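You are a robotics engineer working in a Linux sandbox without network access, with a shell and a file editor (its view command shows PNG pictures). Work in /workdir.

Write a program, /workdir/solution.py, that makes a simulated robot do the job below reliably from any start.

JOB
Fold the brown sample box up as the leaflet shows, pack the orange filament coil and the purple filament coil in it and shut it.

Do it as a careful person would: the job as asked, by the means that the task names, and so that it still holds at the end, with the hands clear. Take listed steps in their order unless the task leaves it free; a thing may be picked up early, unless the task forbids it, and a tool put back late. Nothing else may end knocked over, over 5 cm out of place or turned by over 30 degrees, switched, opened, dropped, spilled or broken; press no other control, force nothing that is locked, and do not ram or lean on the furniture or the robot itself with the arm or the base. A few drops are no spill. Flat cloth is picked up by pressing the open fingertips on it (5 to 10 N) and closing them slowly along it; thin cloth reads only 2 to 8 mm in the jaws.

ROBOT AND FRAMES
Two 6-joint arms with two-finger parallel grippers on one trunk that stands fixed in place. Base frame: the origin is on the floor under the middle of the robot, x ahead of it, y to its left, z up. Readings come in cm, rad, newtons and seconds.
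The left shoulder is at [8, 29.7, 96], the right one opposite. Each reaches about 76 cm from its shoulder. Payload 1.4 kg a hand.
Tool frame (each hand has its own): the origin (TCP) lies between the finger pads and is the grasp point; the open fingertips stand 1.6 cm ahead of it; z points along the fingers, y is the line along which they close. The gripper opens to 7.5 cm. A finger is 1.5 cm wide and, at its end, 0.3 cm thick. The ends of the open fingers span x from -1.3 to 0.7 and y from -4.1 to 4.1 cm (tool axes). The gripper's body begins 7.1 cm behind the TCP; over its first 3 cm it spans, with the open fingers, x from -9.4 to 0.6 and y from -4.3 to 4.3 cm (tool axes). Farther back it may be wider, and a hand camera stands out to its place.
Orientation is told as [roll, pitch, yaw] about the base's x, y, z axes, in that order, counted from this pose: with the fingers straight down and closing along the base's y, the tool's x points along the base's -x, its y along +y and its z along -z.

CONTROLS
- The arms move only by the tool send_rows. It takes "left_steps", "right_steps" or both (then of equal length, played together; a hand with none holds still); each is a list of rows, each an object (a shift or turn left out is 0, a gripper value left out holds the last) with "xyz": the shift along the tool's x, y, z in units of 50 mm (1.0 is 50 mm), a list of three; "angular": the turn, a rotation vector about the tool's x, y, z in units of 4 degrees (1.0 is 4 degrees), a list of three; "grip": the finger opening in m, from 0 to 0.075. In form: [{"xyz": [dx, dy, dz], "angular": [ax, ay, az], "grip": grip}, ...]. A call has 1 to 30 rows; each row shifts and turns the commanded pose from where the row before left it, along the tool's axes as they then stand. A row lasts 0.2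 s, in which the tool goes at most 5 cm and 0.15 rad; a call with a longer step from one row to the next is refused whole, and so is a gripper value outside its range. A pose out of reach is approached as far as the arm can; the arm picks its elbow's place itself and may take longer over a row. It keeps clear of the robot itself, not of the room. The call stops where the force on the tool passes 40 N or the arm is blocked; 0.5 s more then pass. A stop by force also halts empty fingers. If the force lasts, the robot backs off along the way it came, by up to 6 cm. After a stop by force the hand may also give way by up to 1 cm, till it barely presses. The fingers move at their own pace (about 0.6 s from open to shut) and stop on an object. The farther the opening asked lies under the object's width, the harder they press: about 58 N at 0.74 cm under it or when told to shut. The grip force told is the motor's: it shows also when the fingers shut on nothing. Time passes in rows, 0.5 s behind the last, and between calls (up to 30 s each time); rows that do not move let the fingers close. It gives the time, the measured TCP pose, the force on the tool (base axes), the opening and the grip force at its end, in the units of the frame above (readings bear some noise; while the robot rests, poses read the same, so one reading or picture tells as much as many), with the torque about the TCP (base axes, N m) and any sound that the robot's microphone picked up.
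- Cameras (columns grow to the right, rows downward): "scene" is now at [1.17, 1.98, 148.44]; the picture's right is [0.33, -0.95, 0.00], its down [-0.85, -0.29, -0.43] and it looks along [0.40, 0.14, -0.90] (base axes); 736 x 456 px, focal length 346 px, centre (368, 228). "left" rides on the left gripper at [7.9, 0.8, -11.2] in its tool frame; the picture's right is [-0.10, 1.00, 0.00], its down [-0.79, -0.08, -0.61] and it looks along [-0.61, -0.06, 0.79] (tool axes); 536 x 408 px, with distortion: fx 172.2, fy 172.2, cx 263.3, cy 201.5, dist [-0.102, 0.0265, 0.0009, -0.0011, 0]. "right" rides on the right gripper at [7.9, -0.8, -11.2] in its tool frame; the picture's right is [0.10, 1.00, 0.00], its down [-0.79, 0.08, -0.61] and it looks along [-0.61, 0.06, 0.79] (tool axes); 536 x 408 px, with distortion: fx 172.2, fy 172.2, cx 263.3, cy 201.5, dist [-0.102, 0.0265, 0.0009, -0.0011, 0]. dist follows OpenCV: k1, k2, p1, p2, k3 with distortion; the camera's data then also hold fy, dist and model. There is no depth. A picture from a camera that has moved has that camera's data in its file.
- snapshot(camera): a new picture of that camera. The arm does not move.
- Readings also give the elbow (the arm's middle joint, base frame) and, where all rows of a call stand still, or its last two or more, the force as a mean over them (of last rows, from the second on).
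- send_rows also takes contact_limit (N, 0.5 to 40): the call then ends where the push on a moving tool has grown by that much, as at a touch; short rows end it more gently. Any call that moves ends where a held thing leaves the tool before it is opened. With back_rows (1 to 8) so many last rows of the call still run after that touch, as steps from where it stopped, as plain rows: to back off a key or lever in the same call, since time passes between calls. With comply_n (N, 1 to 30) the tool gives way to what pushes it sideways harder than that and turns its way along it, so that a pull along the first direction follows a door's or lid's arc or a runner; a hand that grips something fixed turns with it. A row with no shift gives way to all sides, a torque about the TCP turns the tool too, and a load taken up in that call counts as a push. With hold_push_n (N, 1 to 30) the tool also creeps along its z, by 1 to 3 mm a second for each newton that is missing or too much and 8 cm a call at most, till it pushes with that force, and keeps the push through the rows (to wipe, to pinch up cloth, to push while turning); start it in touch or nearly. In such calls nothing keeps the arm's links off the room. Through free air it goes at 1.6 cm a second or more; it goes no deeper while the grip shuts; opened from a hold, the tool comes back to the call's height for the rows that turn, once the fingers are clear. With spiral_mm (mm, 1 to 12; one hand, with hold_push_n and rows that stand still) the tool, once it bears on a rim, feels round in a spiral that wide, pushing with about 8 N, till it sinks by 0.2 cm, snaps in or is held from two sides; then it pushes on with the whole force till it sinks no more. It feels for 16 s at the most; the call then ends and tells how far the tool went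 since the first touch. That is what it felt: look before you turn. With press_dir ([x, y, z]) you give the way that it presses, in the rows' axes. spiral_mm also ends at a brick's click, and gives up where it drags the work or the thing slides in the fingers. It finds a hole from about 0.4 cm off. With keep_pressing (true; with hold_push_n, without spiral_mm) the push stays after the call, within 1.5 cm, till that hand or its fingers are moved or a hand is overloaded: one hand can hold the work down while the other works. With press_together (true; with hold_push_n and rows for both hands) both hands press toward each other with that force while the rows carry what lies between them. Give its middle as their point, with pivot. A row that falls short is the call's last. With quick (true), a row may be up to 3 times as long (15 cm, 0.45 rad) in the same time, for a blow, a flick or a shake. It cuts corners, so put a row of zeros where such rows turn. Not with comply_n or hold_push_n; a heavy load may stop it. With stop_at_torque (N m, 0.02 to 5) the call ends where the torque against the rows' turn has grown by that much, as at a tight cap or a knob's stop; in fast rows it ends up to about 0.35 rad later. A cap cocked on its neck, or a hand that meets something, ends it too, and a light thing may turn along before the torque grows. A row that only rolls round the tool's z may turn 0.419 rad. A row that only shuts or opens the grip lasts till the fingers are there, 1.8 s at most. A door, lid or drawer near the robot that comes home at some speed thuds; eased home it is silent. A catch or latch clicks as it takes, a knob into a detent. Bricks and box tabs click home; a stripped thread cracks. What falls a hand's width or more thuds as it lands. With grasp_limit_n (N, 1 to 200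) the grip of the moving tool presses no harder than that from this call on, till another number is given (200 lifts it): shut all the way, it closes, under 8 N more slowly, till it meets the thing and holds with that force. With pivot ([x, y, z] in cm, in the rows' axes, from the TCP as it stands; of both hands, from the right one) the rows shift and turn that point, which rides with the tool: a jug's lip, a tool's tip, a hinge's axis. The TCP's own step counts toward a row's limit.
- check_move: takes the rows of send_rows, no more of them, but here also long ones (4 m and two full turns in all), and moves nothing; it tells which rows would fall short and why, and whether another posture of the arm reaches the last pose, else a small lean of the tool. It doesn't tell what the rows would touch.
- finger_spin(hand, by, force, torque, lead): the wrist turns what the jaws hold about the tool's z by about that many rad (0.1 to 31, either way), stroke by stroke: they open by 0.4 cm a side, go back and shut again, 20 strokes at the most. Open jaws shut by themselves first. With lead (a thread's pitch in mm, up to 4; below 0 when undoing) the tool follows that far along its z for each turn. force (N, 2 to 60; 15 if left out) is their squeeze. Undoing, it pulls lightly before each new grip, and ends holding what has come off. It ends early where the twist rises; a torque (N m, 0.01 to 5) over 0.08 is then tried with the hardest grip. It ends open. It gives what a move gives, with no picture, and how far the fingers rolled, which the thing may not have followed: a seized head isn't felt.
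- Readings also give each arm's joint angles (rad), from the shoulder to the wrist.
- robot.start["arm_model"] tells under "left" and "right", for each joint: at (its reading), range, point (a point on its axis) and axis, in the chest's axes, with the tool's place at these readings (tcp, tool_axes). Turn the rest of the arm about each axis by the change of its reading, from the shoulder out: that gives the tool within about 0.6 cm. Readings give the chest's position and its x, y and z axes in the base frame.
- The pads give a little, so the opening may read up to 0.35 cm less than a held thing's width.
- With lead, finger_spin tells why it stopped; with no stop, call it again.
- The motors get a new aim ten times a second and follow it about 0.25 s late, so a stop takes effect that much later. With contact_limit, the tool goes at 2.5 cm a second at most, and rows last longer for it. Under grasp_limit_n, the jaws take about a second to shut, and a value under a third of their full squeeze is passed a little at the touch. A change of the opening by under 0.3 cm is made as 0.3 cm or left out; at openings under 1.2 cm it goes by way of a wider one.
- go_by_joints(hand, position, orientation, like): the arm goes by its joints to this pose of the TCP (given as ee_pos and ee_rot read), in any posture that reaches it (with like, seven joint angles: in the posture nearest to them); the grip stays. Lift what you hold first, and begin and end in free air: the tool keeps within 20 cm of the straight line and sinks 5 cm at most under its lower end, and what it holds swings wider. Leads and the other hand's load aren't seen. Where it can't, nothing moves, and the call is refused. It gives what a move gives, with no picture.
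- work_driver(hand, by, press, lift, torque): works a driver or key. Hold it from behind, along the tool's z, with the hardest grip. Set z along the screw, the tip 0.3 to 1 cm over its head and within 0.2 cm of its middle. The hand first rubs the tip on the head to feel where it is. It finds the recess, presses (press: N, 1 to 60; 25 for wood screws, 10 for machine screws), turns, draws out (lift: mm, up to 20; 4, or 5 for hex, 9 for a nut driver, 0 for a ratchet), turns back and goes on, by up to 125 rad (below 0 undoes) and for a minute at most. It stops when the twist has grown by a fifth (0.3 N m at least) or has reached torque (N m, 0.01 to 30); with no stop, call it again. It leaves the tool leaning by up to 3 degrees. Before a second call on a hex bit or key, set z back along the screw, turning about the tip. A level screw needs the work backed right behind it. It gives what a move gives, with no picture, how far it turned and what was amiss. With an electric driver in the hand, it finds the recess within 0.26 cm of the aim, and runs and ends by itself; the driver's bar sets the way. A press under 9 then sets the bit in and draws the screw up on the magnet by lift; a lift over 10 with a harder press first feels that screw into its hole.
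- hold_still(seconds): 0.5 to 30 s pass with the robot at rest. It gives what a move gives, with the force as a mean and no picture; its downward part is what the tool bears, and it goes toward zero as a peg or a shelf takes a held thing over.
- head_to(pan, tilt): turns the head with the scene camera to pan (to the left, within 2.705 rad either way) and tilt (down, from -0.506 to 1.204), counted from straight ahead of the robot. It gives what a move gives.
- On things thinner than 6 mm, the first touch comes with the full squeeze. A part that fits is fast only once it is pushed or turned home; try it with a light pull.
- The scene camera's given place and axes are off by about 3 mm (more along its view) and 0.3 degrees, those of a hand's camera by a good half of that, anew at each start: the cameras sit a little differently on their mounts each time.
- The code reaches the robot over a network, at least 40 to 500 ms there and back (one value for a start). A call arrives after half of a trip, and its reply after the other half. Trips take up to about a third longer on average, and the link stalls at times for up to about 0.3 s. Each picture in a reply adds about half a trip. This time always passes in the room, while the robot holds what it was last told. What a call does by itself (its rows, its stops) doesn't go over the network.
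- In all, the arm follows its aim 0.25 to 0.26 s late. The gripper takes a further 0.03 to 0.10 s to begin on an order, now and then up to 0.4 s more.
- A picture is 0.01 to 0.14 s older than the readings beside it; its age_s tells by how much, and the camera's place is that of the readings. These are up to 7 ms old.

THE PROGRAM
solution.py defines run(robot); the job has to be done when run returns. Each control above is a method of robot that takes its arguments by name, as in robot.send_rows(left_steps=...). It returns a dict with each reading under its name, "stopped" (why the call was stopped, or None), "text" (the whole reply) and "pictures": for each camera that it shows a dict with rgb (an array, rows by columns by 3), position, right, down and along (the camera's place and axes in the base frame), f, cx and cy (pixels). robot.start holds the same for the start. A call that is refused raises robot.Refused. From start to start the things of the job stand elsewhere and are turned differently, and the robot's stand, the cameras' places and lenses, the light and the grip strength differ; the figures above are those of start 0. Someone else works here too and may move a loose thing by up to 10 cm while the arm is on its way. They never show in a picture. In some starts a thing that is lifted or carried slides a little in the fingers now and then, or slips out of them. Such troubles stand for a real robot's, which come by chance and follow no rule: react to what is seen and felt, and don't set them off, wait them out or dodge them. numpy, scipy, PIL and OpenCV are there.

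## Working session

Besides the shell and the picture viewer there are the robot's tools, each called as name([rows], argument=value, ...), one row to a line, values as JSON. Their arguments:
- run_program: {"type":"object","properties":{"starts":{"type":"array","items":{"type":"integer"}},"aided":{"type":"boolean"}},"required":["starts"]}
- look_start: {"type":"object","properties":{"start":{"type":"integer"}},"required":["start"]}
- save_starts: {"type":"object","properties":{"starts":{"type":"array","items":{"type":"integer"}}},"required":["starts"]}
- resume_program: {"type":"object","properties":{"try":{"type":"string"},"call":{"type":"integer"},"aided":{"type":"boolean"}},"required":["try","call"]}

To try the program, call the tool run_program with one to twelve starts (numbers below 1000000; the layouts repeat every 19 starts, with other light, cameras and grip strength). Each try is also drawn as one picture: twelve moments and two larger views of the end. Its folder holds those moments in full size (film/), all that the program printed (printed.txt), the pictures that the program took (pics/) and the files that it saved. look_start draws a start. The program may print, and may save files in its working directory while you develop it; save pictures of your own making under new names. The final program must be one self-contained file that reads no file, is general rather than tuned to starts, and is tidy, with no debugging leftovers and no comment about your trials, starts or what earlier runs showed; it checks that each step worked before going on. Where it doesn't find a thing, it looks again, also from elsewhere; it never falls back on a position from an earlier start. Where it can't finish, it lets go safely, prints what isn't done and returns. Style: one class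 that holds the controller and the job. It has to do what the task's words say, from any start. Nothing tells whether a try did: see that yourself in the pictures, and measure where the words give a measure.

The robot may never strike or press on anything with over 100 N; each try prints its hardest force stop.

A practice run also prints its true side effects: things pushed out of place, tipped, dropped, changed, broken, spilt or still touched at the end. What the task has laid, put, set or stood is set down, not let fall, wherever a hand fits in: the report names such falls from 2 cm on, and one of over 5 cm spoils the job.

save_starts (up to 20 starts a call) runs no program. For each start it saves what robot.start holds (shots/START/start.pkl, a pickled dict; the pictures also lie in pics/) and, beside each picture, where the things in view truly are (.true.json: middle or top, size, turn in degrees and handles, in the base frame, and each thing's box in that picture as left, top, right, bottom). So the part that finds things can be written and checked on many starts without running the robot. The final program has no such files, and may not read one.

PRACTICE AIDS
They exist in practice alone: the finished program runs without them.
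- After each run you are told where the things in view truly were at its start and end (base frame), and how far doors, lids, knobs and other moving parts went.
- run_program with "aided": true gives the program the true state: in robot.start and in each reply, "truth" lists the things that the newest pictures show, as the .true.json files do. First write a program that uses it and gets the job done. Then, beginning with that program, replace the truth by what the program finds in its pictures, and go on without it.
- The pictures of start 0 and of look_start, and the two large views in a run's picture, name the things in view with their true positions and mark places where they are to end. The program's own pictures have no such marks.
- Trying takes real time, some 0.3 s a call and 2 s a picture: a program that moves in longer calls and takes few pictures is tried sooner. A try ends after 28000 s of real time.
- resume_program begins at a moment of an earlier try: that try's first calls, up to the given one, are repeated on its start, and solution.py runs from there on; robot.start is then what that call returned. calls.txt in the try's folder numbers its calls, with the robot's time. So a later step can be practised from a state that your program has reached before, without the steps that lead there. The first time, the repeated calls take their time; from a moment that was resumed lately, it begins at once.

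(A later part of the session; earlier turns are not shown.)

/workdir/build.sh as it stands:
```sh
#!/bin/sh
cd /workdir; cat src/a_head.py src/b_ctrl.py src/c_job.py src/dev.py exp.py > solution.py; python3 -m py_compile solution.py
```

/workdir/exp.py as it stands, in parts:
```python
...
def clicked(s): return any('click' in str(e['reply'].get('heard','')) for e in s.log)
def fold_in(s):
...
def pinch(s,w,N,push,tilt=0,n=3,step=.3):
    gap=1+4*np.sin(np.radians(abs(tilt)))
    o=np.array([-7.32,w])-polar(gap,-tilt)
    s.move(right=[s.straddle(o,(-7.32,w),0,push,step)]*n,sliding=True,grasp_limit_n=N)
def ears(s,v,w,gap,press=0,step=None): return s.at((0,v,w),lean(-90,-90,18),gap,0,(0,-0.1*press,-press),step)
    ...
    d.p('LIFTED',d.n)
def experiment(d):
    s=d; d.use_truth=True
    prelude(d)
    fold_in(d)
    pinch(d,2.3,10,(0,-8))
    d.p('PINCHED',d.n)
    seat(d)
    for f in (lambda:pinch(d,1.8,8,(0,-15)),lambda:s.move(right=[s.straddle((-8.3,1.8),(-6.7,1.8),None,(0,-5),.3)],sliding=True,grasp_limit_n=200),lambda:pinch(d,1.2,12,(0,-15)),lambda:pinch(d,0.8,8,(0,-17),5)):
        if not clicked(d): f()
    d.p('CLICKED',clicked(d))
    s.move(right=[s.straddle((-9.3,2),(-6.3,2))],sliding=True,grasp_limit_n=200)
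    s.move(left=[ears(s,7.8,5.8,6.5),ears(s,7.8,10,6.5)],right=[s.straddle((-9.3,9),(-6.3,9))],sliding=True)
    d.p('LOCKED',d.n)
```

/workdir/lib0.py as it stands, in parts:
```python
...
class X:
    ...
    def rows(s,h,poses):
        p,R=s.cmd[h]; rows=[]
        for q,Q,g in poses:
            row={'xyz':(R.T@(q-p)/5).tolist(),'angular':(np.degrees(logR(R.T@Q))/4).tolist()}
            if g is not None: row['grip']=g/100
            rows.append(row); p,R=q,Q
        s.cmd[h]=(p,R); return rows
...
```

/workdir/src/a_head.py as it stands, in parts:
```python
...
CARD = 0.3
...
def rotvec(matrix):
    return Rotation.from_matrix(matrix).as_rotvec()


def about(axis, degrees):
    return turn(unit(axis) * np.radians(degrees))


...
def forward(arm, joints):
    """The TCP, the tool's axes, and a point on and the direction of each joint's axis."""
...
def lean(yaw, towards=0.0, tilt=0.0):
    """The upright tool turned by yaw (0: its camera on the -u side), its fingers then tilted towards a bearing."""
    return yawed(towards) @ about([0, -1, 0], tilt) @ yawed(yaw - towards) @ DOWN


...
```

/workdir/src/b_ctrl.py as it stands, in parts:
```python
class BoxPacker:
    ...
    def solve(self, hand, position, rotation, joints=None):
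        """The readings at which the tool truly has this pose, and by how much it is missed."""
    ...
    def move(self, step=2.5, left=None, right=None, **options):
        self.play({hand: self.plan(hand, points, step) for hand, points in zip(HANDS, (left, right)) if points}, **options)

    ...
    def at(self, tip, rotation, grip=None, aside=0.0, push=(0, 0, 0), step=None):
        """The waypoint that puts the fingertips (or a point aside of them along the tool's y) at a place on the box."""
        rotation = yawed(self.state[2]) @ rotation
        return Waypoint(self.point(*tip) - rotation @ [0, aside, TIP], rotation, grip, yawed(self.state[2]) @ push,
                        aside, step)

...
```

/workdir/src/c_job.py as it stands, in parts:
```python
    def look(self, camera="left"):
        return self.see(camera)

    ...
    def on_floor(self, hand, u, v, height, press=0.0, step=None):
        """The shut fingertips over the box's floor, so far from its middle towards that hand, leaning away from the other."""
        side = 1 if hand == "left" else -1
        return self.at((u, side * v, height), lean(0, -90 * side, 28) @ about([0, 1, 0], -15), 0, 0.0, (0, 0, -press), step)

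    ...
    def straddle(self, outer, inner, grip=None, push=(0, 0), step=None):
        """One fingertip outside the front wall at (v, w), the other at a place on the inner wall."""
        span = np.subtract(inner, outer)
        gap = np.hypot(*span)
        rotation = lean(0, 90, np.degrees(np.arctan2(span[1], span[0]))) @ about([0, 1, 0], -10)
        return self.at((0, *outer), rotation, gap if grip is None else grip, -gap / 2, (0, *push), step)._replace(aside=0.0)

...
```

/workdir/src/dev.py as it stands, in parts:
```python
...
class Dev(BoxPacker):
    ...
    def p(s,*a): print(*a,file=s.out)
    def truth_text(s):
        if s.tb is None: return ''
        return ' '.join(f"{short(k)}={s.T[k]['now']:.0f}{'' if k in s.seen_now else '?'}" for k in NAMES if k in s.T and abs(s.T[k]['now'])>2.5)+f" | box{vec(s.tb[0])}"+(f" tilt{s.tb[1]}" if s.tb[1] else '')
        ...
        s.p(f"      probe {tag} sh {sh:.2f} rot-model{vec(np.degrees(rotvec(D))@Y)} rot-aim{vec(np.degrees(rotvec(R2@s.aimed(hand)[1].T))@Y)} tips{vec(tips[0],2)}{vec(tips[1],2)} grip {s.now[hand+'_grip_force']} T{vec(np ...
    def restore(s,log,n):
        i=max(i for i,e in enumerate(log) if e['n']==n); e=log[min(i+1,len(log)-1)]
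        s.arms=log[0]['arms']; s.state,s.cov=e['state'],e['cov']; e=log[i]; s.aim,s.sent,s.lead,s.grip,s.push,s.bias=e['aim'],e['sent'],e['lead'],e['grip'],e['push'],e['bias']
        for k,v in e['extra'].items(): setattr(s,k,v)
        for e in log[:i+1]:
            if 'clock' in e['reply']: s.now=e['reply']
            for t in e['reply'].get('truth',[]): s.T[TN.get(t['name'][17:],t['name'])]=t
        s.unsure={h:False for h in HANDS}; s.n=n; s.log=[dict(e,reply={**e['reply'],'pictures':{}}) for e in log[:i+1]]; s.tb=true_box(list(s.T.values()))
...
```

```bash
cd /workdir && python3 tr.py 020_start12 0 60 ts | head -50; echo; python3 tr.py 020_start18 0 40 ts | head -30; echo; python3 tr.py 021_start12 0 60 ts | head -30
```

```text
#2 R(-8.0,-45.0,22.0) d(0.6,-0.2,0) F(4,1,1) g0.0  box(36.4,14.1,-4.9)
#4 L(-3.2,12.0,10.0) d(-0.2,-0.1,-0.2) F(4,0,-0) g0.0
#6 L(-3.2,15.0,5.9) d(-0.1,0.1,0) F(5,1,-1) g0.0
#8 L(-10.2,2.7,8.8) d(0,0,-0.1) F(-4,3,0) g7.5
#9 L(-6.6,3.0,4.0) d(-0.6,0.4,-0.3) F(2,0,3) g7.5
#11 L(-10.3,3.0,0.2) d(-0.4,0,0.1) F(0,1,18) g5.8
#12 L(-7.3,3.0,0.3) d(0.3,-0.1,-0.1) F(-5,1,22) g5.4 Sn=48
#13 L(-6.7,3.0,5.5) d(-0.3,0.1,-0.1) F(3,-2,-1) g7.5 Sn=19
#15 L(-10.0,3.0,0.2) d(-0.5,0,0.1) F(-3,0,19) g5.5  box(36.0,14.2,-5.2)
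#16 L(-7.3,3.0,0.3) d(0.4,-0.1,-0.2) F(-5,0,21) g5.0 Sn=68
#17 L(-6.7,3.0,5.5) d(-0.2,0,-0.1) F(4,-1,-2) g7.5 Sn=31
#19 L(-7.5,3.0,3.5) d(-0.5,-0.1,0.1) F(-5,-1,6) g0.5 Sn=83
#20 L(-7.7,3.0,3.5) d(-0.2,0.1,0.1) F(-5,1,3) g0.2 Sn=90 box(37.8,15.6,-0.4)
#21 L(-5.3,3.0,2.6) d(0.1,-0.1,0.2) F(-7,1,6) g0.2 Sn=130
#23 L(-4.3,3.0,7.0) d(0.2,-0.3,0.1) F(-1,-1,-3) g7.5 Sn=73 box(37.1,16.1,-0.2)
#25 L(-2.7,3.0,0.4) d(0.4,-0.3,-0.2) F(-7,0,27) g4.2 Sn=119
#26 L(-4.1,3.0,1.2) d(0.3,-0.3,-0.1) F(1,-1,24) g3.1 Sn=138 EnF=-6 EnB=-6
#28 L(-2.7,3.0,7.3) d(0.2,0,0.1) F(0,1,-3) g7.5 Sn=80 EnF=0 EnB=0
#30 L(-2.0,3.0,0.4) d(0.3,-0.2,-0.2) F(-7,0,25) g4.8 Sn=118
#31 L(-3.5,3.0,1.3) d(0.3,-0.2,-0.1) F(1,-2,24) g3.5 Sn=138 EnF=-6 EnB=-6
#33 L(-2.0,3.0,7.3) d(0.2,0,0.1) F(0,1,-3) g7.5 Sn=81 EnF=0 EnB=0
#35 L(-4.7,3.0,9.0) d(-0.4,0.3,0) F(4,-1,-1) g7.5
#36 L(10.4,3.0,8.9) d(-0.1,0.2,0.2) F(-8,3,0) g7.5
#37 L(6.7,3.0,4.0) d(-0.2,0.2,-0.3) F(-1,0,3) g7.5
#39 L(10.2,3.0,0.2) d(0.2,-0.2,0.2) F(-3,0,16) g5.8
#40 L(7.3,3.0,0.3) d(-0.8,0,-0.5) F(0,-2,23) g5.3 Sf=49
#41 L(6.7,3.0,5.5) d(0.5,-0.1,0) F(-6,2,0) g7.5 Sf=19
#43 L(10.0,3.0,0.2) d(0.4,-0.4,0.2) F(3,-2,17) g5.5  box(36.7,16.1,-0.9)
#44 L(7.3,3.0,0.3) d(-0.8,-0.1,-0.5) F(2,-1,22) g4.9 Sf=68
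#45 L(6.7,3.0,5.5) d(0.5,-0.2,0) F(-5,1,0) g7.5 Sf=32
#47 L(7.5,3.0,3.5) d(0.3,-0.4,0.2) F(6,-1,4) g0.5 Sf=84 box(36.2,16.3,-1.6)
#48 L(5.3,3.0,2.6) d(-0.5,-0.1,-0.2) F(-1,-1,8) g0.2 Sf=130
#50 L(4.3,3.0,7.0) d(-0.2,0,-0.2) F(0,2,-1) g7.5 Sf=72 box(37.5,15.8,-0.4)
#52 L(2.9,3.0,0.4) d(-0.9,0.2,-0.5) F(6,0,18) g4.1 Sf=124
#53 L(4.2,3.0,1.1) d(-0.5,0.4,-0.2) F(0,1,19) g3.0 Sf=141 EfF=-7 EfB=-7
#55 L(2.9,3.0,7.3) d(0.1,-0.1,-0.1) F(-1,0,-3) g7.5 Sf=82 EfF=0 EfB=0
#57 L(4.7,3.0,9.0) d(0.1,-0.2,0) F(-7,3,1) g7.5
#58 L(-2.0,-16.5,8.9) d(-0.3,0.3,0.2) F(-7,6,-1) g7.5
#59 L(-2.0,-12.8,4.0) d(-0.3,0.3,0) F(1,1,1) g7.5

#2 R(-8.0,-45.0,22.0) d(-0.6,0.1,-0.1) F(5,-1,1) g0.0  box(40.6,9.7,4.5)
#4 L(-3.2,12.1,10.0) d(-0.3,0,-0.1) F(6,-3,-1) g0.0
#6 L(-3.2,15.1,5.9) d(-0.3,0,-0.2) F(3,-2,-1) g0.0
#8 L(-10.1,2.6,8.8) d(-0.1,0.1,-0.1) F(-2,3,1) g7.5
#9 L(-6.6,3.0,4.0) d(-0.5,0.5,-0.4) F(0,0,1) g7.5
#11 L(-10.3,3.0,0.2) d(-0.5,0.1,0.1) F(-1,0,19) g5.8
#12 L(-7.3,3.0,0.3) d(0.1,0,-0.1) F(-5,1,20) g5.3 Sn=43
#13 L(-6.7,3.0,5.5) d(-0.5,-0.1,-0.3) F(4,-3,-2) g7.5 Sn=16 box(40.1,10.0,4.0)
#15 L(-10.1,3.0,0.2) d(-0.6,-0.1,0) F(-2,-1,19) g5.5
#16 L(-7.3,3.0,0.3) d(0.1,-0.3,-0.2) F(-7,2,19) g5.0 Sn=61
#17 L(-6.7,3.0,5.5) d(-0.5,0,-0.3) F(3,-3,-2) g7.5 Sn=28 box(39.7,10.1,3.6)
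#19 L(-7.5,3.0,3.6) d(-0.3,0.1,-0.4) F(-4,2,2) g0.2 Sn=89
#20 L(-7.6,3.0,3.6) d(0.5,0,-0.1) F(2,-3,-1) g0.2 Sn=86 box(38.8,16.0,-0.4) tilt1
#21 L(-5.3,3.0,2.6) d(0.7,-0.2,-0.3) F(-4,0,5) g0.2 Sn=128
#23 L(-4.3,3.0,7.0) d(-0.1,-0.1,0.2) F(-0,0,-2) g7.5 Sn=71 box(37.3,16.3,-1.3)
#25 L(-2.7,3.0,0.4) d(0.2,-0.3,-0.5) F(-6,1,24) g4.2 Sn=118
#26 L(-4.1,3.0,1.1) d(0.2,-0.4,-0.3) F(2,-1,23) g3.1 Sn=137 EnF=-4 EnB=-4
#28 L(-2.8,3.0,7.3) d(0.1,-0.1,0) F(1,2,-3) g7.5 Sn=79 EnF=0 EnB=0
#30 L(-1.9,3.0,0.4) d(0.4,-0.3,-0.5) F(-5,1,26) g4.8 Sn=118
#31 L(-3.5,3.0,1.3) d(0.3,-0.3,-0.4) F(2,-1,23) g3.5 Sn=138 EnF=-6 EnB=-6
#33 L(-2.0,3.0,7.3) d(0.1,0.1,0) F(0,0,-2) g7.5 Sn=81 EnF=0 EnB=0
#35 L(-4.7,3.0,9.0) d(-0.5,0.5,-0.2) F(3,0,0) g7.5
#36 L(10.4,3.0,8.9) d(-0.4,0.4,0.1) F(-8,2,-1) g7.5
#37 L(6.7,3.0,4.0) d(-0.1,0.3,-0.3) F(0,0,1) g7.5
#39 L(10.2,3.0,0.2) d(0.2,-0.1,-0.1) F(-2,0,14) g5.8
#40 L(7.3,3.0,0.3) d(-0.9,-0.1,-0.8) F(2,-1,20) g5.2 Sf=48 box(36.9,16.3,-1.4)

RESUMED ('020_start12', 149) ee diff ['(0,-0.01,0)', '(0.03,0,-0.01)']
```

```bash
cd /workdir && python3 tr.py 038_start31 148 200 ts | head -40; echo; python3 tr.py 039_start31 148 200 ts | head -40; grep -l "click" runs/*/trace.txt; grep -h -i "click" runs/039_start31/trace.txt | head -3
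```

```text
#149 R(-0.1,-16.9,1.4) d(-0.9,-0.2,-0.3) F(4,0,-3) g0.2 front=25 top=51 inner=36 Sn=82 EnF=82 EnB=79 Sf=78 EfF=79 EfB=82 box(38.9,9.5,-0.4)
#150 R(0,-8.5,3.7) d(-0.2,0.4,1.6) F(-3,-8,2) g0.2 front=93 top=45 EnF=113 EfF=111
#152 R(0,-12.4,3.1) d(-0.4,-0.2,0.1) F(2,2,-2) g0.2 front=49 top=51 EnF=82 EfF=83
#153 L(1.0,4.0,10.0) d(0.3,0.1,0.1) F(0,-1,-2) g0.0
#154 L(0.2,8.2,10.0) d(-0.3,0.3,-0.1) F(-6,2,0) g7.5
#155 see l 0.65 err(0.0,0.0,-0.5) front:25/49
#156 L(0,8.0,6.2) d(0.2,0.1,0) F(2,2,11) g7.5 Sf=84
#157 L(0,6.7,5.7) d(0.4,-1.2,-0.5) F(-2,0,16) g6.0 front=46 Sn=92 EnF=88 EnB=112 Sf=92 EfF=88 EfB=125
#158 L(0,6.5,5.6) d(0.3,-1.2,-0.6) F(-2,2,19) g5.7 EnB=115
#159 R(0,-10.4,4.0) d(-0.8,-0.5,-0.8) F(-1,-3,-3) g2.0 front=70 EfB=128
#160 R(0,-8.9,5.4) d(-0.8,-0.9,-1.8) F(-1,-4,-6) g3.9 front=90
#161 R(0,-7.1,6.7) d(-0.7,-0.2,-1.0) F(0,-1,-4) g6.2 front=49 top=54 Sn=80 EnF=82 EnB=129 Sf=82 EfF=83 EfB=138 box(37.5,12.3,0)
#162 R(0,-7.1,5.7) d(-0.5,0.5,-0.1) F(-1,-1,-4) g4.1 front=58 top=58 inner=42 Sn=76 EnB=126
#163 R(0,-7.1,5.2) d(-0.5,0.4,0.5) F(-4,-3,10) g3.6 front=61 EnF=87
#164 R(0,-7.1,4.5) d(-0.7,0.5,1.3) F(-4,-3,17) g3.3 EnF=91
#165 R(0,-7.1,3.8) d(-0.6,1.7,2.1) F(-3,-2,21) g3.3 front=73 Sn=79 EnF=108 EnB=129 EfF=101
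TEXT the right forearm leant on something, up to 6 N
#166 R(0,-7.1,3.0) d(-0.7,2.4,2.8) F(-5,-4,20) g3.2 front=78 EnF=117 EnB=133 EfF=109
TEXT the right forearm leant on something, up to 7 N
#167 R(0,-7.2,2.5) d(-0.6,2.3,3.2) F(-3,-3,24) g2.7 inner=45 Sn=82
TEXT the right forearm leant on something, up to 5 N
#168 R(0,-7.4,2.1) d(-0.7,2.2,3.4) F(-1,0,29) g2.1 top=68 inner=31 EnF=120 EnB=138 EfF=112
#169 R(0,-7.7,1.7) d(-0.5,2.2,3.5) F(0,0,29) g1.6 top=81 inner=16
#170 R(0,-7.8,1.4) d(-0.5,2.3,3.6) F(-2,0,29) g1.2 top=91 inner=5 Sf=85
TEXT stopped in row 3 (right hand): the arm was blocked (forearm on the other arm); CMD=MEAS
#171 R(-0.2,-5.6,6.0) d(0,0,0) F(-1,-2,7) g0.0 front=71 top=94 EnF=113 EfF=104
Traceback (most recent call last):
File "solution.py", line 1051, in run
try: experiment(d)
File "solution.py", line 1079, in experiment
s.move(right=[straddle((-8.35, 1.2), (1, 0), 0, (0, -18))]*3, sliding=True, grasp_limit_n=12)
~~~~~~^^^^^^^^^^^^^^^^^^^^^^^^^^^^^^^^^^^^^^^^^^^^^^^^^^^^^^^^^^^^^^^^^^^^^^^^^^^^^^^^^^^^^^^
File "solution.py", line 451, in move
self.play({hand: self.plan(hand, points, step) for hand, points in zip(HANDS, (left, right)) if points}, **options)
~~~~~~~~~^^^^^^^^^^^^^^^^^^^^^^^^^^^^^^^^^^^^^^^^^^^^^^^^^^^^^^^^^^^^^^^^^^^^^^^^^^^^^^^^^^^^^^^^^^^^^^^^^^^^^^^^^^
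File "solution.py", line 1008, in play
if ok: raise ok
File "solution.py", line 1001, in play
try: BoxPacker.play(s,plans,**kw); ok=None
File "solution.py", line 440, in play

#149 R(-0.1,-16.9,1.4) d(-1.0,-0.2,-0.3) F(4,0,-3) g0.2 front=25 top=51 inner=36 Sn=82 EnF=82 EnB=79 Sf=78 EfF=79 EfB=82 box(38.9,9.5,-0.4)
#150 R(0,-8.5,3.7) d(-0.2,-0.2,-0.4) F(-1,-5,-3) g0.2 front=87 top=47 EnF=95 EfF=104
#152 R(0,-11.3,6.1) d(-0.3,-0.2,-0.4) F(-1,0,-4) g7.5 front=45 top=52 EnF=82 EfF=83
#153 L(1.0,4.0,10.0) d(0.4,-0.1,0) F(0,-1,-2) g0.0
#154 L(0.2,8.2,10.0) d(-0.3,0.3,-0.1) F(-5,1,0) g7.5
#155 see l 0.68 err(0.0,0.0,-0.5) front:25/45
#156 L(0,8.2,6.2) d(0.1,0.4,-0.1) F(0,1,10) g7.4 Sf=81
#157 L(0,7.3,5.7) d(0,2.6,-0.5) F(-2,5,19) g6.2 front=42 Sn=90 EnF=86 EnB=64 Sf=91 EfF=88 EfB=63 box(39.0,9.5,-0.2) tilt2
#158 L(0,7.2,5.6) d(0,2.7,-0.5) F(-2,4,23) g6.2  box(39.0,9.5,-0.2) tilt2
front=42 front=0 box(39.0,9.5,-0.2) tilt2
#159 R(0,-8.9,6.5) d(-0.1,0.1,0.2) F(-1,-2,-2) g7.5 front=48 inner=39 back=3 box(39.0,9.5,-0.2) tilt3
#160 R(0,-7.5,7.2) d(-0.1,0.3,0.5) F(1,-3,-4) g7.5 front=71 EnF=89 box(39.0,9.5,-0.2) tilt4
#161 R(0,-5.6,7.2) d(-0.1,0.2,0.3) F(-1,-5,-2) g7.5 front=90 box(39.0,9.5,-0.2) tilt4
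#162 R(0,-6.7,5.9) d(-0.3,0.4,0.6) F(-5,-5,3) g4.2  box(39.0,9.5,-0.4) tilt5
#163 R(0,-6.7,5.2) d(-0.7,-0.5,-1.2) F(-4,-3,3) g3.5 front=84 top=67 inner=63 back=0 box(39.0,9.5,-0.5) tilt1
#164 R(0,-6.7,4.5) d(-0.9,-0.6,-1.2) F(-4,-2,5) g3.2 top=62 inner=78 EnB=61 EfB=60
#165 R(0,-6.7,3.8) d(-1.5,-1.5,-2.6) F(-4,-3,2) g3.2 front=89 top=75 inner=94
#166 R(0,-6.7,3.0) d(-1.7,-1.3,-2.6) F(-5,-4,4) g3.2  box(39.0,9.5,-0.5) tilt1
#167 R(0,-7.0,2.5) d(-1.4,-0.8,-2.4) F(4,6,12) g2.6
#168 R(0,-7.3,2.1) d(-1.4,-0.3,-2.0) F(3,5,11) g2.2
#169 R(0,-7.6,1.7) d(-1.3,-0.1,-1.6) F(1,5,12) g1.8 inner=97
TEXT stopped in row 1 (right hand): the held thing left the tool; CMD=MEAS
TEXT heard: click, click
#171 R(0,-7.8,1.4) d(-1.3,-0.2,-1.3) F(1,6,14) g1.0 top=80 inner=100
#172 R(0,-7.9,1.2) d(-1.3,-0.2,-1.3) F(1,5,19) g0.9
front=90 front=0
#174 R(0,-7.5,2.3) d(-0.9,-0.6,-0.9) F(1,0,-3) g3.0 front=90 box(39.0,9.4,-0.5) tilt2
#175 R(0,-7.5,9.0) d(-0.2,-0.1,-0.5) F(1,1,-3) g3.0  box(39.0,9.4,-0.4) tilt2
#176 L(0,7.0,10.0) d(0,-0.1,0) F(0,0,-2) g5.9 EnB=66 EfB=70 box(39.3,7.5,1.4)
runs/039_start31/trace.txt
runs/050_start13/trace.txt
   TEXT heard: click, click
```

```bash
cd /workdir && python3 tr.py 020_start12 57 100 ts | cut -c1-150 | head -42; echo; python3 tr.py 020_start18 57 100 ts | cut -c1-150 | head -42
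```

```text
#57 L(4.7,3.0,9.0) d(0.1,-0.2,0) F(-7,3,1) g7.5
#58 L(-2.0,-16.5,8.9) d(-0.3,0.3,0.2) F(-7,6,-1) g7.5
#59 L(-2.0,-12.8,4.0) d(-0.3,0.3,0) F(1,1,1) g7.5
#61 L(-2.0,-17.0,0.2) d(0.5,-0.3,0.1) F(-3,3,16) g6.5
#62 L(-2.0,-13.4,0.3) d(0.6,0.1,-0.3) F(-1,-5,17) g5.7 top=14 inner=34
#63 L(-2.0,-12.8,5.5) d(0.1,-0.5,0.1) F(-5,4,1) g7.5 top=0 inner=10
#64 see l 0.71 err(-0.3,-0.2,0.2) top:8/0 inner:0/10
#65 L(-2.0,-17.0,0.2) d(0.6,-0.3,0.1) F(4,-3,17) g6.3
#66 L(-2.0,-13.4,0.3) d(0.7,0.1,-0.3) F(-1,-4,16) g5.6 top=13 inner=46
#67 L(-2.0,-12.8,5.5) d(-0.3,0,0.1) F(-7,6,0) g7.5 top=0 inner=18
#68 see l 0.67 err(-0.2,-0.2,0.1) top:16/0 inner:0/18
#69 L(-2.0,-16.8,0.2) d(0.4,-0.3,0.1) F(1,1,16) g6.3
#70 L(-2.0,-13.4,0.3) d(0.5,0.1,-0.3) F(0,-6,16) g5.3 top=14 inner=56
#71 L(-2.0,-12.8,5.5) d(0,-0.2,0.1) F(-6,6,1) g7.5 top=0 inner=24
#72 see l 0.68 err(-0.2,-0.2,0.2) top:21/0 inner:0/24
#73 L(-2.0,-16.6,0.2) d(0.6,-0.4,0.1) F(1,0,16) g6.0  box(37.9,15.4,-0.4)
#74 L(-2.0,-13.4,0.3) d(0.5,0.3,-0.4) F(-1,-4,18) g5.2 top=15 inner=61
#75 L(-2.0,-12.8,5.5) d(0.2,-0.4,0.2) F(-5,5,1) g7.5 top=0 inner=27
#76 see l 0.65 err(-0.3,-0.2,-0.1) top:24/0 inner:0/27
#77 L(-2.0,-13.6,4.2) d(0.1,0,-0.7) F(6,-6,1) g0.2 top=12 inner=76 box(37.4,16.4,-0.4)
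#78 L(-2.0,-11.0,3.2) d(-0.2,0.6,-0.5) F(-1,0,6) g0.2 inner=116 box(37.2,17.6,0.5)
#80 L(-2.0,-10.7,7.7) d(-0.2,0.2,-0.5) F(0,-1,-3) g7.5 top=3 inner=64 box(38.2,15.8,-0.9)
#81 see l 0.64 err(-0.2,-0.2,0.4) top:63/3 inner:0/64
#82 L(-2.0,-9.9,0.4) d(0.2,0.7,-0.3) F(1,-4,24) g3.3 top=10 inner=129
#83 L(-2.0,-11.1,1.1) d(0.3,0.6,-0.3) F(-2,-1,21) g2.5 inner=146
#85 L(-2.0,-10.0,7.9) d(-0.2,0,-0.3) F(1,1,-2) g7.5 top=3 inner=83
#86 see l 0.65 err(-0.3,-0.2,0.1) top:79/3 inner:0/83
#87 L(-2.0,-10.8,9.0) d(0.1,-0.1,0.4) F(-5,4,0) g7.5
#88 L(9.1,12.2,9.0) d(-0.3,-0.1,0.3) F(-9,1,-1) g3.5
#89 see l 0.69 err(-0.1,-0.1,-0.1) top:79/3 inner:0/83
#90 L(8.2,12.2,3.8) d(0.2,-0.1,-0.1) F(-2,0,6) g0.2
#91 L(5.9,4.1,4.2) d(0.1,0.5,-0.2) F(-3,1,12) g0.2 EfB=145 box(38.4,15.6,0.7)
#93 L(4.7,8.3,9.7) d(-0.1,0,-0.2) F(1,-1,-2) g3.0 Sf=77 EfB=82
#94 see l 0.68 err(0.1,-0.1,0.1) top:79/3 inner:0/83
#95 L(-9.5,11.2,9.0) d(0,-0.1,0.1) F(4,0,0) g3.5
#96 see l 0.69 err(0.1,0.0,0.1) top:79/3 inner:0/83
#97 L(-8.3,11.2,3.8) d(-0.2,0.1,-0.3) F(2,0,5) g0.2
#98 L(-6.5,4.9,4.1) d(-0.2,-0.1,-0.2) F(3,-2,7) g0.2 EnB=147
#100 L(-5.9,8.2,9.6) d(0,-0.1,0.1) F(-1,1,-3) g3.0 EnB=74 box(37.5,15.6,2.0)

#57 L(-2.0,-13.4,0.3) d(0.7,-0.1,-0.4) F(0,-5,16) g5.5 top=8 inner=40
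#58 L(-2.0,-12.8,5.5) d(-0.2,-0.3,0) F(-5,4,-1) g7.5 top=0 inner=14 box(36.4,16.3,-4.9)
#59 see l 0.59 err(-0.7,-0.1,0.4) top:9/0 Sf:89/24 inner:0/14
#60 L(-2.0,-17.0,0.2) d(0.1,-0.3,-0.1) F(-3,3,16) g6.3
#61 L(-2.0,-13.4,0.3) d(0.2,0,-0.4) F(0,-4,20) g5.6 top=10 inner=57
#62 L(-2.0,-12.8,5.5) d(-0.4,0.2,0.1) F(-6,6,0) g7.5 top=0 inner=25
#63 see l 0.58 err(-0.6,-0.3,0.1) top:21/0 Sf:89/24 inner:0/25
#64 L(-2.0,-16.6,0.2) d(0.4,-0.2,0) F(1,-1,16) g6.0
#65 L(-2.0,-13.4,0.3) d(0.4,0.4,-0.5) F(0,-3,20) g5.1 top=13 inner=68
#66 L(-2.0,-12.8,5.5) d(-0.2,-0.3,-0.1) F(-5,4,0) g7.5 top=0 inner=31
#67 see l 0.47 err(-0.8,-0.1,0.1) top:28/0 Sf:89/24 inner:0/31
#68 L(-2.0,-13.6,4.2) d(-0.3,0.6,-1.4) F(5,-5,-1) g0.3 top=12 inner=72 box(36.2,17.7,-4.9) tilt1
#69 L(-2.0,-11.0,3.2) d(-0.7,1.0,-1.2) F(0,-1,3) g0.3 inner=113 box(35.7,19.3,-3.6)
#71 L(-2.0,-10.7,7.7) d(-0.5,0.3,-0.4) F(0,-1,-2) g7.5 top=0 inner=63 box(36.7,16.3,-6.0)
#72 see l 0.53 err(-0.7,-0.8,1.3) top:69/0 Sf:89/24 inner:0/63
#73 L(-2.0,-9.4,0.4) d(0.1,0.6,-0.4) F(-2,-4,22) g3.8 top=9 inner=117
#74 L(-2.0,-10.7,1.2) d(0,0.5,-0.5) F(-2,-2,19) g2.9 inner=135
#76 L(-2.0,-9.4,7.9) d(-0.3,0.3,-0.2) F(1,0,-3) g7.5 top=0 inner=77
#77 see l 0.47 err(-0.9,-0.3,0.4) top:75/0 Sf:88/24 inner:0/77
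#78 L(-2.0,-10.8,9.0) d(-0.2,0.1,0.1) F(-3,3,1) g7.5
#79 L(7.9,12.2,9.1) d(0.1,0.3,-0.6) F(7,-1,-1) g3.5
#80 see l 0.68 err(-0.4,-0.1,-0.2) top:75/0 Sf:88/24 inner:0/77
#81 L(7.8,12.2,3.8) d(-0.3,-0.4,-1.0) F(0,-1,2) g0.0
#82 L(5.4,4.1,3.9) d(-1.6,1.2,-2.1) F(0,-1,2) g0.0
#84 L(3.5,8.3,9.3) d(-0.5,0,-0.2) F(-1,0,-2) g3.0
#85 see l 0.63 err(-0.3,0.1,0.2) top:75/0 Sf:87/24 EfB:82/0 inner:0/77
#86 L(-9.2,11.2,9.0) d(0.1,-0.1,0.2) F(4,0,0) g3.5
#87 see l 0.49 err(-0.1,0.2,0.6) top:75/0 Sf:86/24 EfB:82/0 inner:0/77
#88 L(-8.2,11.2,3.8) d(-0.5,0,-0.3) F(0,2,3) g0.2
#89 L(-6.4,4.9,4.1) d(-0.4,-0.4,-0.2) F(2,-3,7) g0.2 EnB=147
#91 L(-5.7,8.2,9.6) d(-0.2,0.1,0) F(-1,0,-3) g3.0 EnB=82
#92 see l 0.62 err(-0.3,0.2,0.2) top:75/0 Sf:86/24 EfB:82/0 inner:0/77
#93 L(-9.0,-11.3,9.0) d(-0.7,0.2,-0.1) F(-3,4,0) g3.6
#94 see l 0.52 err(-0.3,0.1,0.1) top:75/0 Sf:86/24 EfB:82/0 inner:0/77
#95 L(-8.2,-11.2,3.8) d(0.1,-0.3,-0.1) F(-1,-3,8) g0.2
#96 L(-6.4,-4.9,4.1) d(0.2,0.3,0) F(2,-2,8) g0.2 EnF=146
#98 L(-5.7,-8.2,9.6) d(-0.3,0,-0.1) F(0,1,-2) g3.0 EnF=82 box(36.4,16.4,-4.5)
#99 see l 0.60 err(-0.3,0.1,-0.2) top:75/0 Sf:86/24 EfB:82/0 inner:0/77
#100 L(8.4,-12.3,9.1) d(-0.6,0.2,0.1) F(-7,2,0) g3.5
```

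```bash
cd /workdir && for r in runs/04[0-9]*/ runs/050*/; do echo -n "$(basename $r): "; for k in Sn Sf; do echo -n "$k max $(grep -o -E " $k=[0-9]+" $r/trace.txt | sed 's/.*=//' | sort -n | tail -1) "; done; echo -n "Emin $(grep -o -E " E..=-[0-9]+" $r/trace.txt | sed 's/.*=//' | sort -n | head -1) "; grep -B1 -E "^(SIDES|EARS)" $r/trace.txt | grep -o -E "( Sn=[0-9]+| Sf=[0-9]+|^SIDES|^EARS)" | tr '\n' ' '; echo; done
```

```text
040_start12: Sn max 112 Sf max  Emin -14 
040_start13: Sn max 111 Sf max  Emin  
040_start16: Sn max 111 Sf max  Emin -16 
040_start2: Sn max 111 Sf max  Emin -15 
040_start31: Sn max 111 Sf max  Emin -15 
041_start13: Sn max 161 Sf max 108 Emin -78 
041_start16: Sn max 118 Sf max  Emin -14 
041_start31: Sn max 111 Sf max  Emin -15 
042_start13: Sn max 119 Sf max  Emin -14 
042_start16: Sn max 112 Sf max  Emin -17 
042_start31: Sn max 110 Sf max  Emin -16 
043_start13: Sn max 138 Sf max 136 Emin -14 
043_start16: Sn max 138 Sf max 136 Emin -24 
043_start31: Sn max 151 Sf max 136 Emin -42 
044_start13: Sn max 152 Sf max 120 Emin -44 
044_start16: Sn max 161 Sf max 138 Emin -77 
044_start31: Sn max 161 Sf max 149 Emin -74 
045_start31: Sn max 91 Sf max 91 Emin  
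046_start31: Sn max 90 Sf max 90 Emin  
047_start12: Sn max 143 Sf max 141 Emin -16 
047_start16: Sn max 144 Sf max 141 Emin -18 
047_start18: Sn max 144 Sf max 141 Emin -20  Sn=81  Sf=82  Sn=81  Sf=81 SIDES 
047_start31: Sn max 144 Sf max 140 Emin -19 
048_start18: Sn max 113 Sf max 103 Emin -12 
049_start12: Sn max 141 Sf max 139 Emin -12  Sn=80  Sf=81  Sn=80  Sf=80 SIDES  Sn=81  Sf=80  Sn=82  Sf=80 EARS 
049_start16: Sn max 143 Sf max 140 Emin -17  Sn=81  Sf=81  Sn=82  Sf=81 SIDES  Sn=84  Sf=82  Sn=84  Sf=81 EARS 
049_start18: Sn max 142 Sf max 138 Emin -15  Sn=81  Sf=78  Sn=81  Sf=78 SIDES  Sn=83  Sf=77  Sn=82  Sf=78 EARS 
049_start31: Sn max 142 Sf max 139 Emin -14  Sn=81  Sf=81  Sn=81  Sf=80 SIDES  Sn=82  Sf=81  Sn=83  Sf=81 EARS 
050_start13: Sn max 140 Sf max 139 Emin -9  Sn=78  Sf=80  Sn=79  Sf=79 SIDES  Sn=79  Sf=80  Sn=80  Sf=80 EARS 
050_start16: Sn max 143 Sf max 111 Emin -16 
050_start18: Sn max 141 Sf max 139 Emin -12  Sn=79  Sf=79  Sn=79  Sf=79 SIDES  Sn=80  Sf=79  Sn=81  Sf=80 EARS 
050_start31: Sn max 143 Sf max 138 Emin -17  Sn=82  Sf=80  Sn=82  Sf=80 SIDES  Sn=83  Sf=81  Sn=84  Sf=80 EARS 
```

```bash
cd /workdir && python3 tr.py 044_start31 10 75 ts | cut -c1-160 | grep -v "see" | head -48
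```

```text
#11 R(-3.1,-25.1,10.9) d(0.1,0.1,0.1) F(4,5,1) g7.5
#13 L(3.5,11.1,7.9) d(0,0,0) F(1,0,2) g0.0 R(3.6,-10.9,8.0) d(-0.3,-0.5,-0.5) F(-4,-5,1) g0.0
#16 L(3.6,11.0,0.3) d(0,0.1,0.3) F(-1,-1,16) g0.0 R(3.6,-11.0,0.3) d(-0.2,-0.3,-0.3) F(2,1,10) g0.0
#17 L(3.6,11.0,0.3) d(0.3,0.1,0.3) F(-6,-6,14) g0.0 R(3.6,-11.0,0.3) d(0,-0.8,-0.1) F(-6,-6,14) g0.0  box(37.8,15.7,-1.9)
#18 L(3.6,11.0,8.0) d(-0.1,-0.4,0) F(0,-1,-3) g0.0 R(3.6,-11.0,8.0) d(-0.2,-0.1,-0.6) F(-1,-1,-3) g0.0
#20 R(-4.2,-40.7,13.9) d(-0.3,-0.1,0) F(3,1,0) g0.0
#21 L(-2.0,-17.5,8.9) d(-0.5,-0.3,0.5) F(-7,5,0) g7.5
#22 L(-2.0,-13.6,4.0) d(-0.5,-0.1,-0.2) F(0,0,1) g7.5
#24 L(-2.0,-13.3,0.3) d(0,-0.6,0.3) F(-1,0,4) g7.5
#25 L(-2.0,-14.2,0.3) d(0.2,-0.2,0) F(-2,-4,18) g5.2 top=4 inner=42
#26 L(-2.0,-13.6,5.5) d(-0.1,-0.2,0) F(-6,5,0) g7.5 top=0 inner=16
#28 L(-2.0,-13.2,0.3) d(0.2,-0.4,0.3) F(0,0,4) g7.5
#29 L(-2.0,-14.2,0.3) d(0.5,0.1,-0.1) F(-1,-4,18) g4.9 inner=62
#30 L(-2.0,-13.6,5.5) d(-0.3,0,0.2) F(-6,6,0) g7.5 inner=28
#32 L(-2.0,-11.5,9.0) d(-0.3,0.4,0.1) F(6,-4,0) g7.5
#33 L(-2.0,-13.2,0.3) d(0.2,-0.2,0.2) F(1,1,4) g7.1
#34 L(-2.0,-14.2,0.3) d(0.5,0.7,-0.3) F(-1,-1,20) g4.2 top=12 inner=76 box(37.9,15.3,-0.7)
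#35 L(-2.0,-13.6,5.5) d(-0.1,-0.4,0) F(-6,6,0) g7.5 top=0 inner=35
#37 L(-2.0,-13.8,0.3) d(0.5,-1.1,0) F(-3,1,15) g2.8 inner=60 box(38.2,16.6,-0.7)
#38 L(-2.0,-13.9,0.5) d(0.3,0.9,-0.1) F(-4,5,29) g0.2 top=46 inner=96
#40 L(-2.0,-15.5,8.0) d(-0.1,0,-0.6) F(0,0,-2) g5.0 top=22 inner=54
#42 L(-2.0,-14.2,0.3) d(0.4,1.4,0) F(0,0,19) g0.3 top=15 inner=74 box(38.7,18.4,0)
#43 L(-2.0,-13.9,0.5) d(0.1,1.3,-0.1) F(-3,10,27) g0.2 top=53 inner=96 box(38.3,18.1,1.4)
#45 L(-2.0,-14.5,8.0) d(0,-0.1,0) F(1,0,-2) g5.0 top=28 inner=55
#47 L(-2.0,-14.2,0.3) d(0.3,0.3,-0.1) F(0,-1,18) g0.5 top=44 inner=51
#48 L(-2.0,-13.9,0.5) d(0.1,0.6,-0.2) F(-1,3,24) g0.3 top=102
#50 L(-2.0,-14.5,8.0) d(0.1,0,-0.2) F(0,0,-2) g5.0 top=57 box(38.5,18.6,1.5)
#52 L(-10.4,3.0,8.9) d(0,0,0) F(4,-2,0) g7.5
#53 L(-6.7,3.0,4.0) d(-0.3,0.4,-0.1) F(-1,-1,3) g7.5
#55 L(-6.5,3.0,0.3) d(0,0.2,0.1) F(-2,-2,5) g7.5
#56 L(-7.3,3.0,0.3) d(0.2,0,-0.4) F(-6,0,20) g5.2 Sn=49
#57 L(-6.7,3.0,5.5) d(-0.3,0,0) F(4,-1,-1) g7.5 Sn=19
#59 L(-6.3,3.0,0.3) d(-0.2,0.2,0.1) F(0,1,7) g7.5
#60 L(-7.3,3.0,0.3) d(0.3,-0.2,-0.5) F(-6,1,21) g4.9 Sn=71
#61 L(-6.7,3.0,5.5) d(-0.4,0.2,0) F(3,-1,0) g7.5 Sn=33 box(38.1,18.7,1.3)
#63 L(-7.5,3.0,3.5) d(-0.7,0.1,0.1) F(-4,0,5) g0.7 Sn=80
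#64 L(-6.2,3.0,3.2) d(0,0.1,-0.1) F(-4,1,2) g0.2 Sn=111 EnF=-16
#66 L(-5.4,3.0,6.6) d(0,-0.1,0.1) F(-1,0,-3) g7.5 top=54 Sn=61 EnF=-5
#68 L(-4.7,3.0,9.0) d(0.1,-0.2,0.1) F(-1,0,-2) g7.5
#69 L(-12.5,4.1,10.0) d(0.3,-0.1,0) F(4,-1,1) g0.0
#70 R(2.8,-5.8,9.8) d(-0.3,0.4,0.1) F(-6,-5,0) g0.0
#72 R(3.0,-4.0,0.3) d(-0.2,0.1,0) F(1,1,5) g0.0
#73 R(3.0,-4.0,0.3) d(-0.4,-0.1,-0.3) F(0,1,9) g0.0
#74 L(-4.0,4.0,3.1) d(-0.4,0,0.3) F(-9,-1,6) g0.0 top=49 inner=48 Sn=140 EnF=-10 EnB=-9
#75 L(-3.2,4.0,1.2) d(-0.5,0.1,0.6) F(-2,-2,26) g0.0 Sn=161 EnF=-74 EnB=-74
```

```bash
cd /workdir && cp exp.py exp_050.py && python3 - <<'E'
s=open('exp_050.py').read()
s=s[:s.index('def experiment')]
s+='''
RESUME=('050_start31',150)
def pull_sides(s):
    s.move(left=[s.on_floor('left',1,2.5,CARD),s.on_floor('left',1,4,10),ears(s,8,10,7.5)])
    s.look('left')
    s.move(left=[ears(s,8,7.3,7.5),ears(s,8,6.2,7.5,0,.5),ears(s,8,6.2,7.5,9,.5)])
    s.move(left=[ears(s,8,w,g,10,99) for g,w in zip(np.linspace(7.5,5,8),np.linspace(6.2,5.4,8))],sliding=True)
def experiment(d):
    s=d; d.use_truth=True
    pull_sides(d)
    fold_in(d)
    pinch(d,2.3,10,(0,-8))
    d.p('PINCHED',d.n)
    s.now=s.robot.hold_still(seconds=3); s.p(s.truth_text())
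    for N,f,w in ((10,16,2.0),(14,24,1.8)):
        if not clicked(d): pinch(d,w,N,(0,-f))
        s.now=s.robot.hold_still(seconds=2); s.p(s.truth_text())
    for g in (2.0,2.0,2.8,2.8):
        if clicked(d): break
        s.move(right=[s.straddle((-8.3,1.8),(-8.3+g,1.8),None,(0,-8),.3)]*2,sliding=True)
        pinch(d,1.8,12,(0,-14),n=5)
    d.p('CLICKED',clicked(d))
'''
open('exp.py','w').write(s)
E
./build.sh
```

```text
(no output)
```

resume_program(try="050_start31", call=150, aided=true)

```text
start 31: the program ran to its end; ended at 409 s after 28 calls; force stops 1, the hardest at 40 N; side effects: sample box is still touched; sample box front is still touched; sample box inner is still touched; sample box right back ear is still touched; sample box left back ear is still touched; picture: runs/051_start31/film.png
truly, at the start (base frame, cm): brown sample box middle [36.4, 14.1, 74.2], turned -5.0 degrees; orange filament coil middle [32.3, -21.4, 74.8], turned 78.0 degrees; brown sample box inside top [36.4, 14.3, 74.3], turned -5.0 degrees; purple filament coil middle [61.8, -16.3, 74.8], turned -154.0 degrees; brown sample box left side middle [25.9, 15.0, 74.2], turned to -0.0 degrees (shut 90.0, open 0.0); brown sample box left front ear middle [25.0, 4.3, 74.2], turned to 0.0 degrees (shut 90.0, open 0.0); brown sample box front wall middle [35.5, 3.1, 74.2], turned to 0.0 degrees (shut 90.0, open 0.0); brown sample box left back ear middle [26.8, 25.7, 74.2], turned to -0.0 degrees (shut 90.0, open 0.0); brown sample box back wall middle [37.3, 25.2, 74.2], turned to -0.1 degrees (shut 90.0, open 0.0); brown sample box wall top middle [35.2, -0.1, 74.2], turned to -0.0 degrees (shut 90.0, open 0.0); brown sample box right side middle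 [46.9, 13.3, 74.2], turned to -0.0 degrees (shut 90.0, open 0.0); brown sample box inner wall middle [35.0, -3.3, 74.2], turned to -0.0 degrees (shut 90.0, open 0.0); brown sample box right front ear middle [46.0, 2.5, 74.2], turned to 0.0 degrees (shut 90.0, open 0.0); brown sample box right back ear middle [47.8, 24.0, 74.2], turned to -0.0 degrees (shut 90.0, open 0.0); brown sample box lid middle [38.2, 35.7, 74.2], turned to 0.0 degrees (shut 90.0, open 0.0); brown sample box left lid wing middle [28.8, 36.8, 74.2], turned to -0.0 degrees (shut 90.0, open 0.0)
truly, at the end (base frame, cm): brown sample box middle [39.2, 9.1, 74.1], turned 5.0 degrees; orange filament coil middle [32.3, -21.4, 74.8], turned 78.0 degrees; brown sample box inside top [39.2, 9.3, 74.3], turned 5.0 degrees; purple filament coil middle [61.8, -16.3, 74.8], turned -154.0 degrees; brown sample box front wall middle [39.9, 1.0, 77.1], turned to 90.4 degrees (shut 90.0, open 0.0); brown sample box inner wall middle [39.8, 1.9, 77.5], turned to 123.1 degrees (shut 90.0, open 0.0); brown sample box left front ear middle [35.3, 1.0, 77.0], turned to 90.0 degrees (shut 90.0, open 0.0); brown sample box wall top middle [39.9, 1.3, 80.2], turned to 50.0 degrees (shut 90.0, open 0.0); brown sample box right back ear middle [43.2, 18.4, 77.0], turned to 69.3 degrees (shut 90.0, open 0.0); brown sample box right front ear middle [44.5, 1.8, 77.0], turned to 90.0 degrees (shut 90.0, open 0.0); brown sample box left back ear middle [33.7, 17.4, 77.0], turned to 72.3 degrees (shut 90.0, open 0.0); brown sample box back wall middle [38.2, 20.2, 74.2], turned to 0.3 degrees (shut 90.0, open 0.0); brown sample box left side middle [31.6, 8.5, 77.1], turned to 91.2 degrees (shut 90.0, open 0.0); brown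 sample box right side middle [46.7, 9.8, 77.1], turned to 91.6 degrees (shut 90.0, open 0.0); brown sample box lid middle [37.3, 30.7, 74.2], turned to -0.4 degrees (shut 90.0, open 0.0); brown sample box right lid wing middle [46.7, 31.9, 74.2], turned to 0.3 degrees (shut 90.0, open 0.0)
truly, parts that move: brown sample box left side turns from 90 (shut) to 0 (open) degrees: -0 at the start, -0 to 144.6 on the way, 91.2 at the end; brown sample box left front ear turns from 90 (shut) to 0 (open) degrees: 0 at the start, -22.2 to 150.1 on the way, 90 at the end; brown sample box front wall turns from 90 (shut) to 0 (open) degrees: 0 at the start, -1 to 90.5 on the way, 90.4 at the end; brown sample box left back ear turns from 90 (shut) to 0 (open) degrees: -0 at the start, -22.2 to 159.3 on the way, 72.3 at the end; brown sample box back wall turns from 90 (shut) to 0 (open) degrees: -0.1 at the start, -0.1 to 1.8 on the way, 0.3 at the end; brown sample box wall top turns from 90 (shut) to 0 (open) degrees: -0 at the start, -1.4 to 60.4 on the way, 50 at the end; brown sample box right side turns from 90 (shut) to 0 (open) degrees: -0 at the start, -0 to 139.3 on the way, 91.6 at the end; brown sample box inner wall turns from 90 (shut) to 0 (open) degrees: -0 at the start, -0 to 140.2 on the way, 123.1 at the end
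```

```bash
cd /workdir; python3 tr.py 051_start31 0 300 s
```

```text
RESUMED ('050_start31', 150) ee diff ['(0,0,0.01)', '(-0.01,0.02,-0.01)']
#151 L(0,8.0,10.0) d(-0.5,0.3,-0.1) F(5,-1,-1) g7.5 front=42 inner=37 Sn=79 EnF=78 EnB=82 Sf=77 EfF=78 EfB=81 box(39.1,9.3,5.3)
#152 see l 0.64 err(0.0,0.1,-0.2) Sn:84/79
#153 L(0,8.0,6.2) d(-0.1,0.6,0) F(-1,2,12) g7.5 EnB=78 Sf=81 EfB=76
#154 L(0,8.0,5.4) d(0,1.2,-0.2) F(-1,2,14) g5.0 front=34 Sn=90 EnF=86 EnB=73 Sf=92 EfF=88 EfB=70 box(39.1,9.3,5.3) tilt1
#155 R(0,-18.4,5.6) d(-0.2,-0.3,-0.4) F(1,1,2) g6.3  box(39.1,9.3,5.2) tilt1
#156 see r 0.37 err(0.0,0.0,0.1) front:42/34 Sn:79/90 EnF:78/86 EnB:82/73 Sf:77/92 EfF:78/88 EfB:81/70  box(39.1,9.3,5.2) tilt1
#157 R(0,-7.1,6.8) d(-0.1,0,0.4) F(-5,-5,4) g6.3 front=87 inner=42 EnF=90 top=3
#158 R(0,-6.5,5.9) d(0,0,-0.1) F(0,0,-2) g6.3 inner=62 top=7
f (0,-8.4,3.3) (0,-4.5,8.3) grip 0.6 T (0.15,0.03,-0.02)
#159 R(0,-6.2,4.7) d(-0.1,-0.3,-0.4) F(-5,-1,3) g6.1 inner=84 top=11
f (-0.2,-8.8,2.3) (-0.1,-4.3,6.4) grip 1.4 T (0.13,0.04,-0.03)
#160 R(0,-6.3,3.7) d(-0.3,-0.8,-0.8) F(-4,-2,6) g5.1 inner=115
f (-0.4,-9.2,1.5) (-0.3,-5.0,4.3) grip 1.6 T (0.20,0.03,-0.03)
#161 R(0,-6.4,3.3) d(-0.6,-0.9,-1.3) F(-4,-1,4) g4.3 inner=134
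f (-0.6,-9.2,1.0) (-0.5,-5.5,3.0) grip 1.6 T (0.16,-0.01,-0.05)
#162 R(0,-6.7,2.9) d(-0.6,-0.6,-0.9) F(-4,0,4) g3.3 front=90 inner=140
f (-0.6,-8.8,1.3) (-0.6,-5.8,2.6) grip 1.5 T (0.17,0.03,-0.04)
#163 R(0,-7.2,2.5) d(-0.5,-0.1,-0.5) F(-5,-1,5) g2.4 inner=137 top=20
f (-0.5,-8.4,1.7) (-0.5,-6.1,2.4) grip 5.9 T (0.20,-0.02,0.03)
#164 R(0,-7.8,2.3) d(-0.6,0.1,-0.6) F(-6,-3,4) g1.2 inner=126 top=49
f (-0.6,-8.2,1.7) (-0.6,-7.0,1.8) grip 10.5 T (0.09,0.08,0.15)
#165 R(0,-7.8,2.3) d(-0.6,0.1,-0.6) F(-5,-3,6) g1.1 inner=123 top=53
PINCHED 165
front=90 front=0 inner=120 top=59
#167 R(0,-7.8,2.0) d(-0.8,-0.1,-1.2) F(3,3,14) g0.9 front=90
front=90 front=0
#169 R(0,-7.8,1.8) d(-1.0,-0.2,-1.8) F(1,2,19) g0.9 front=90
front=90 front=0
#171 R(0,-7.3,1.8) d(-0.7,-0.3,-0.7) F(-5,-4,0) g1.9 front=90 top=53 box(39.2,9.2,5.1) tilt2
#172 R(0,-7.8,1.8) d(-0.8,0,-1.6) F(2,4,12) g1.0 top=56
#173 R(0,-7.3,1.8) d(-0.9,-0.7,-1.2) F(-3,-2,1) g2.0
#174 R(0,-7.8,1.8) d(-0.8,0,-1.6) F(2,4,13) g1.0
#175 R(0,-6.9,1.8) d(-1.2,-0.8,-1.1) F(-5,-4,1) g2.8 top=51
#176 R(0,-7.8,1.8) d(-0.9,0.1,-1.6) F(0,3,13) g1.4 inner=123
#177 R(0,-6.9,1.8) d(-1.1,-0.8,-1.2) F(-6,-4,2) g2.9 inner=118
#178 R(0,-7.8,1.8) d(-1.0,0.2,-1.6) F(4,5,14) g1.5 inner=123
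CLICKED False
```

```bash
cd /workdir && python3 - <<'E'
s=open('src/dev.py').read()
s=s.replace("    def restore(s,log,n):","""    def check(s,hand,*wps):
        before,axes=s.sent[hand]; rows=[]; j=s.aim[hand]
        for wp in wps:
            j,miss=s.solve(hand,wp.position,wp.rotation,j); p,R=forward(s.arms[hand],j)[:2]
            rows.append({'xyz':((p-before)@axes/5).tolist(),'angular':(np.degrees(rotvec(axes.T@R))/4).tolist(),'grip':(wp.grip or 0)/100}); before,axes=p,R
        r=s.robot._r.check_move(**{hand+'_steps':rows}); return f'miss {miss:.1f} '+r['text'].replace('\\n',' | ')[:300]
    def restore(s,log,n):""")
open('src/dev.py','w').write(s)
s=open('src/c_job.py').read()
s=s.replace('''about([0, 1, 0], -10)
        return self.at((0, *outer), rotation''','''about([0, 1, 0], self.pitch)
        return self.at((self.u, *outer), rotation''')
open('src/c_job.py','w').write(s)
s=open('exp.py').read()
s=s[:s.index('def experiment')]
s+='''
def experiment(d):
    s=d; d.use_truth=True; s.u=-2.5; s.pitch=-30
    pull_sides(d)
    fold_in(d)
    pinch(d,2.8,12,(0,-4))
    s.now=s.robot.hold_still(seconds=2); s.p(s.truth_text())
    s.move(left=[ears(s,8,5.6,6.5),ears(s,8,10,6.5)],sliding=True)
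    good=None
    for yaw,tilt in ((-45,15),(-90,15),(-45,25),(-90,25),(0,25),(-45,35),(0,35),(-45,45),(0,45)):
        ridge=lambda w,f=0,step=None:s.at((6.3,-7.6,w),lean(yaw,-90,tilt),0,0,(0,0,-f),step)
        t=s.check('left',s.at((6,3,11),lean(yaw,-90,tilt),0),ridge(9),ridge(5)); s.p(yaw,tilt,t)
        if good is None and 'other arm' not in t and 'short' not in t: good=yaw,tilt
    yaw,tilt=good
    s.move(left=[s.at((6,3,11),lean(yaw,-90,tilt),0),ridge(9),ridge(6.4,0,.6)])
    for f in (6,12,17,22,26,30,34,38):
        s.move(left=[ridge(6.3,f)]); s.now=s.robot.hold_still(seconds=1); s.p('     ',s.now['left_contact_force'],s.truth_text()[:40])
        if clicked(d): break
    d.p('CLICKED',clicked(d))
'''
open('exp.py','w').write(s)
E
./build.sh
```

```text
(no output)
```

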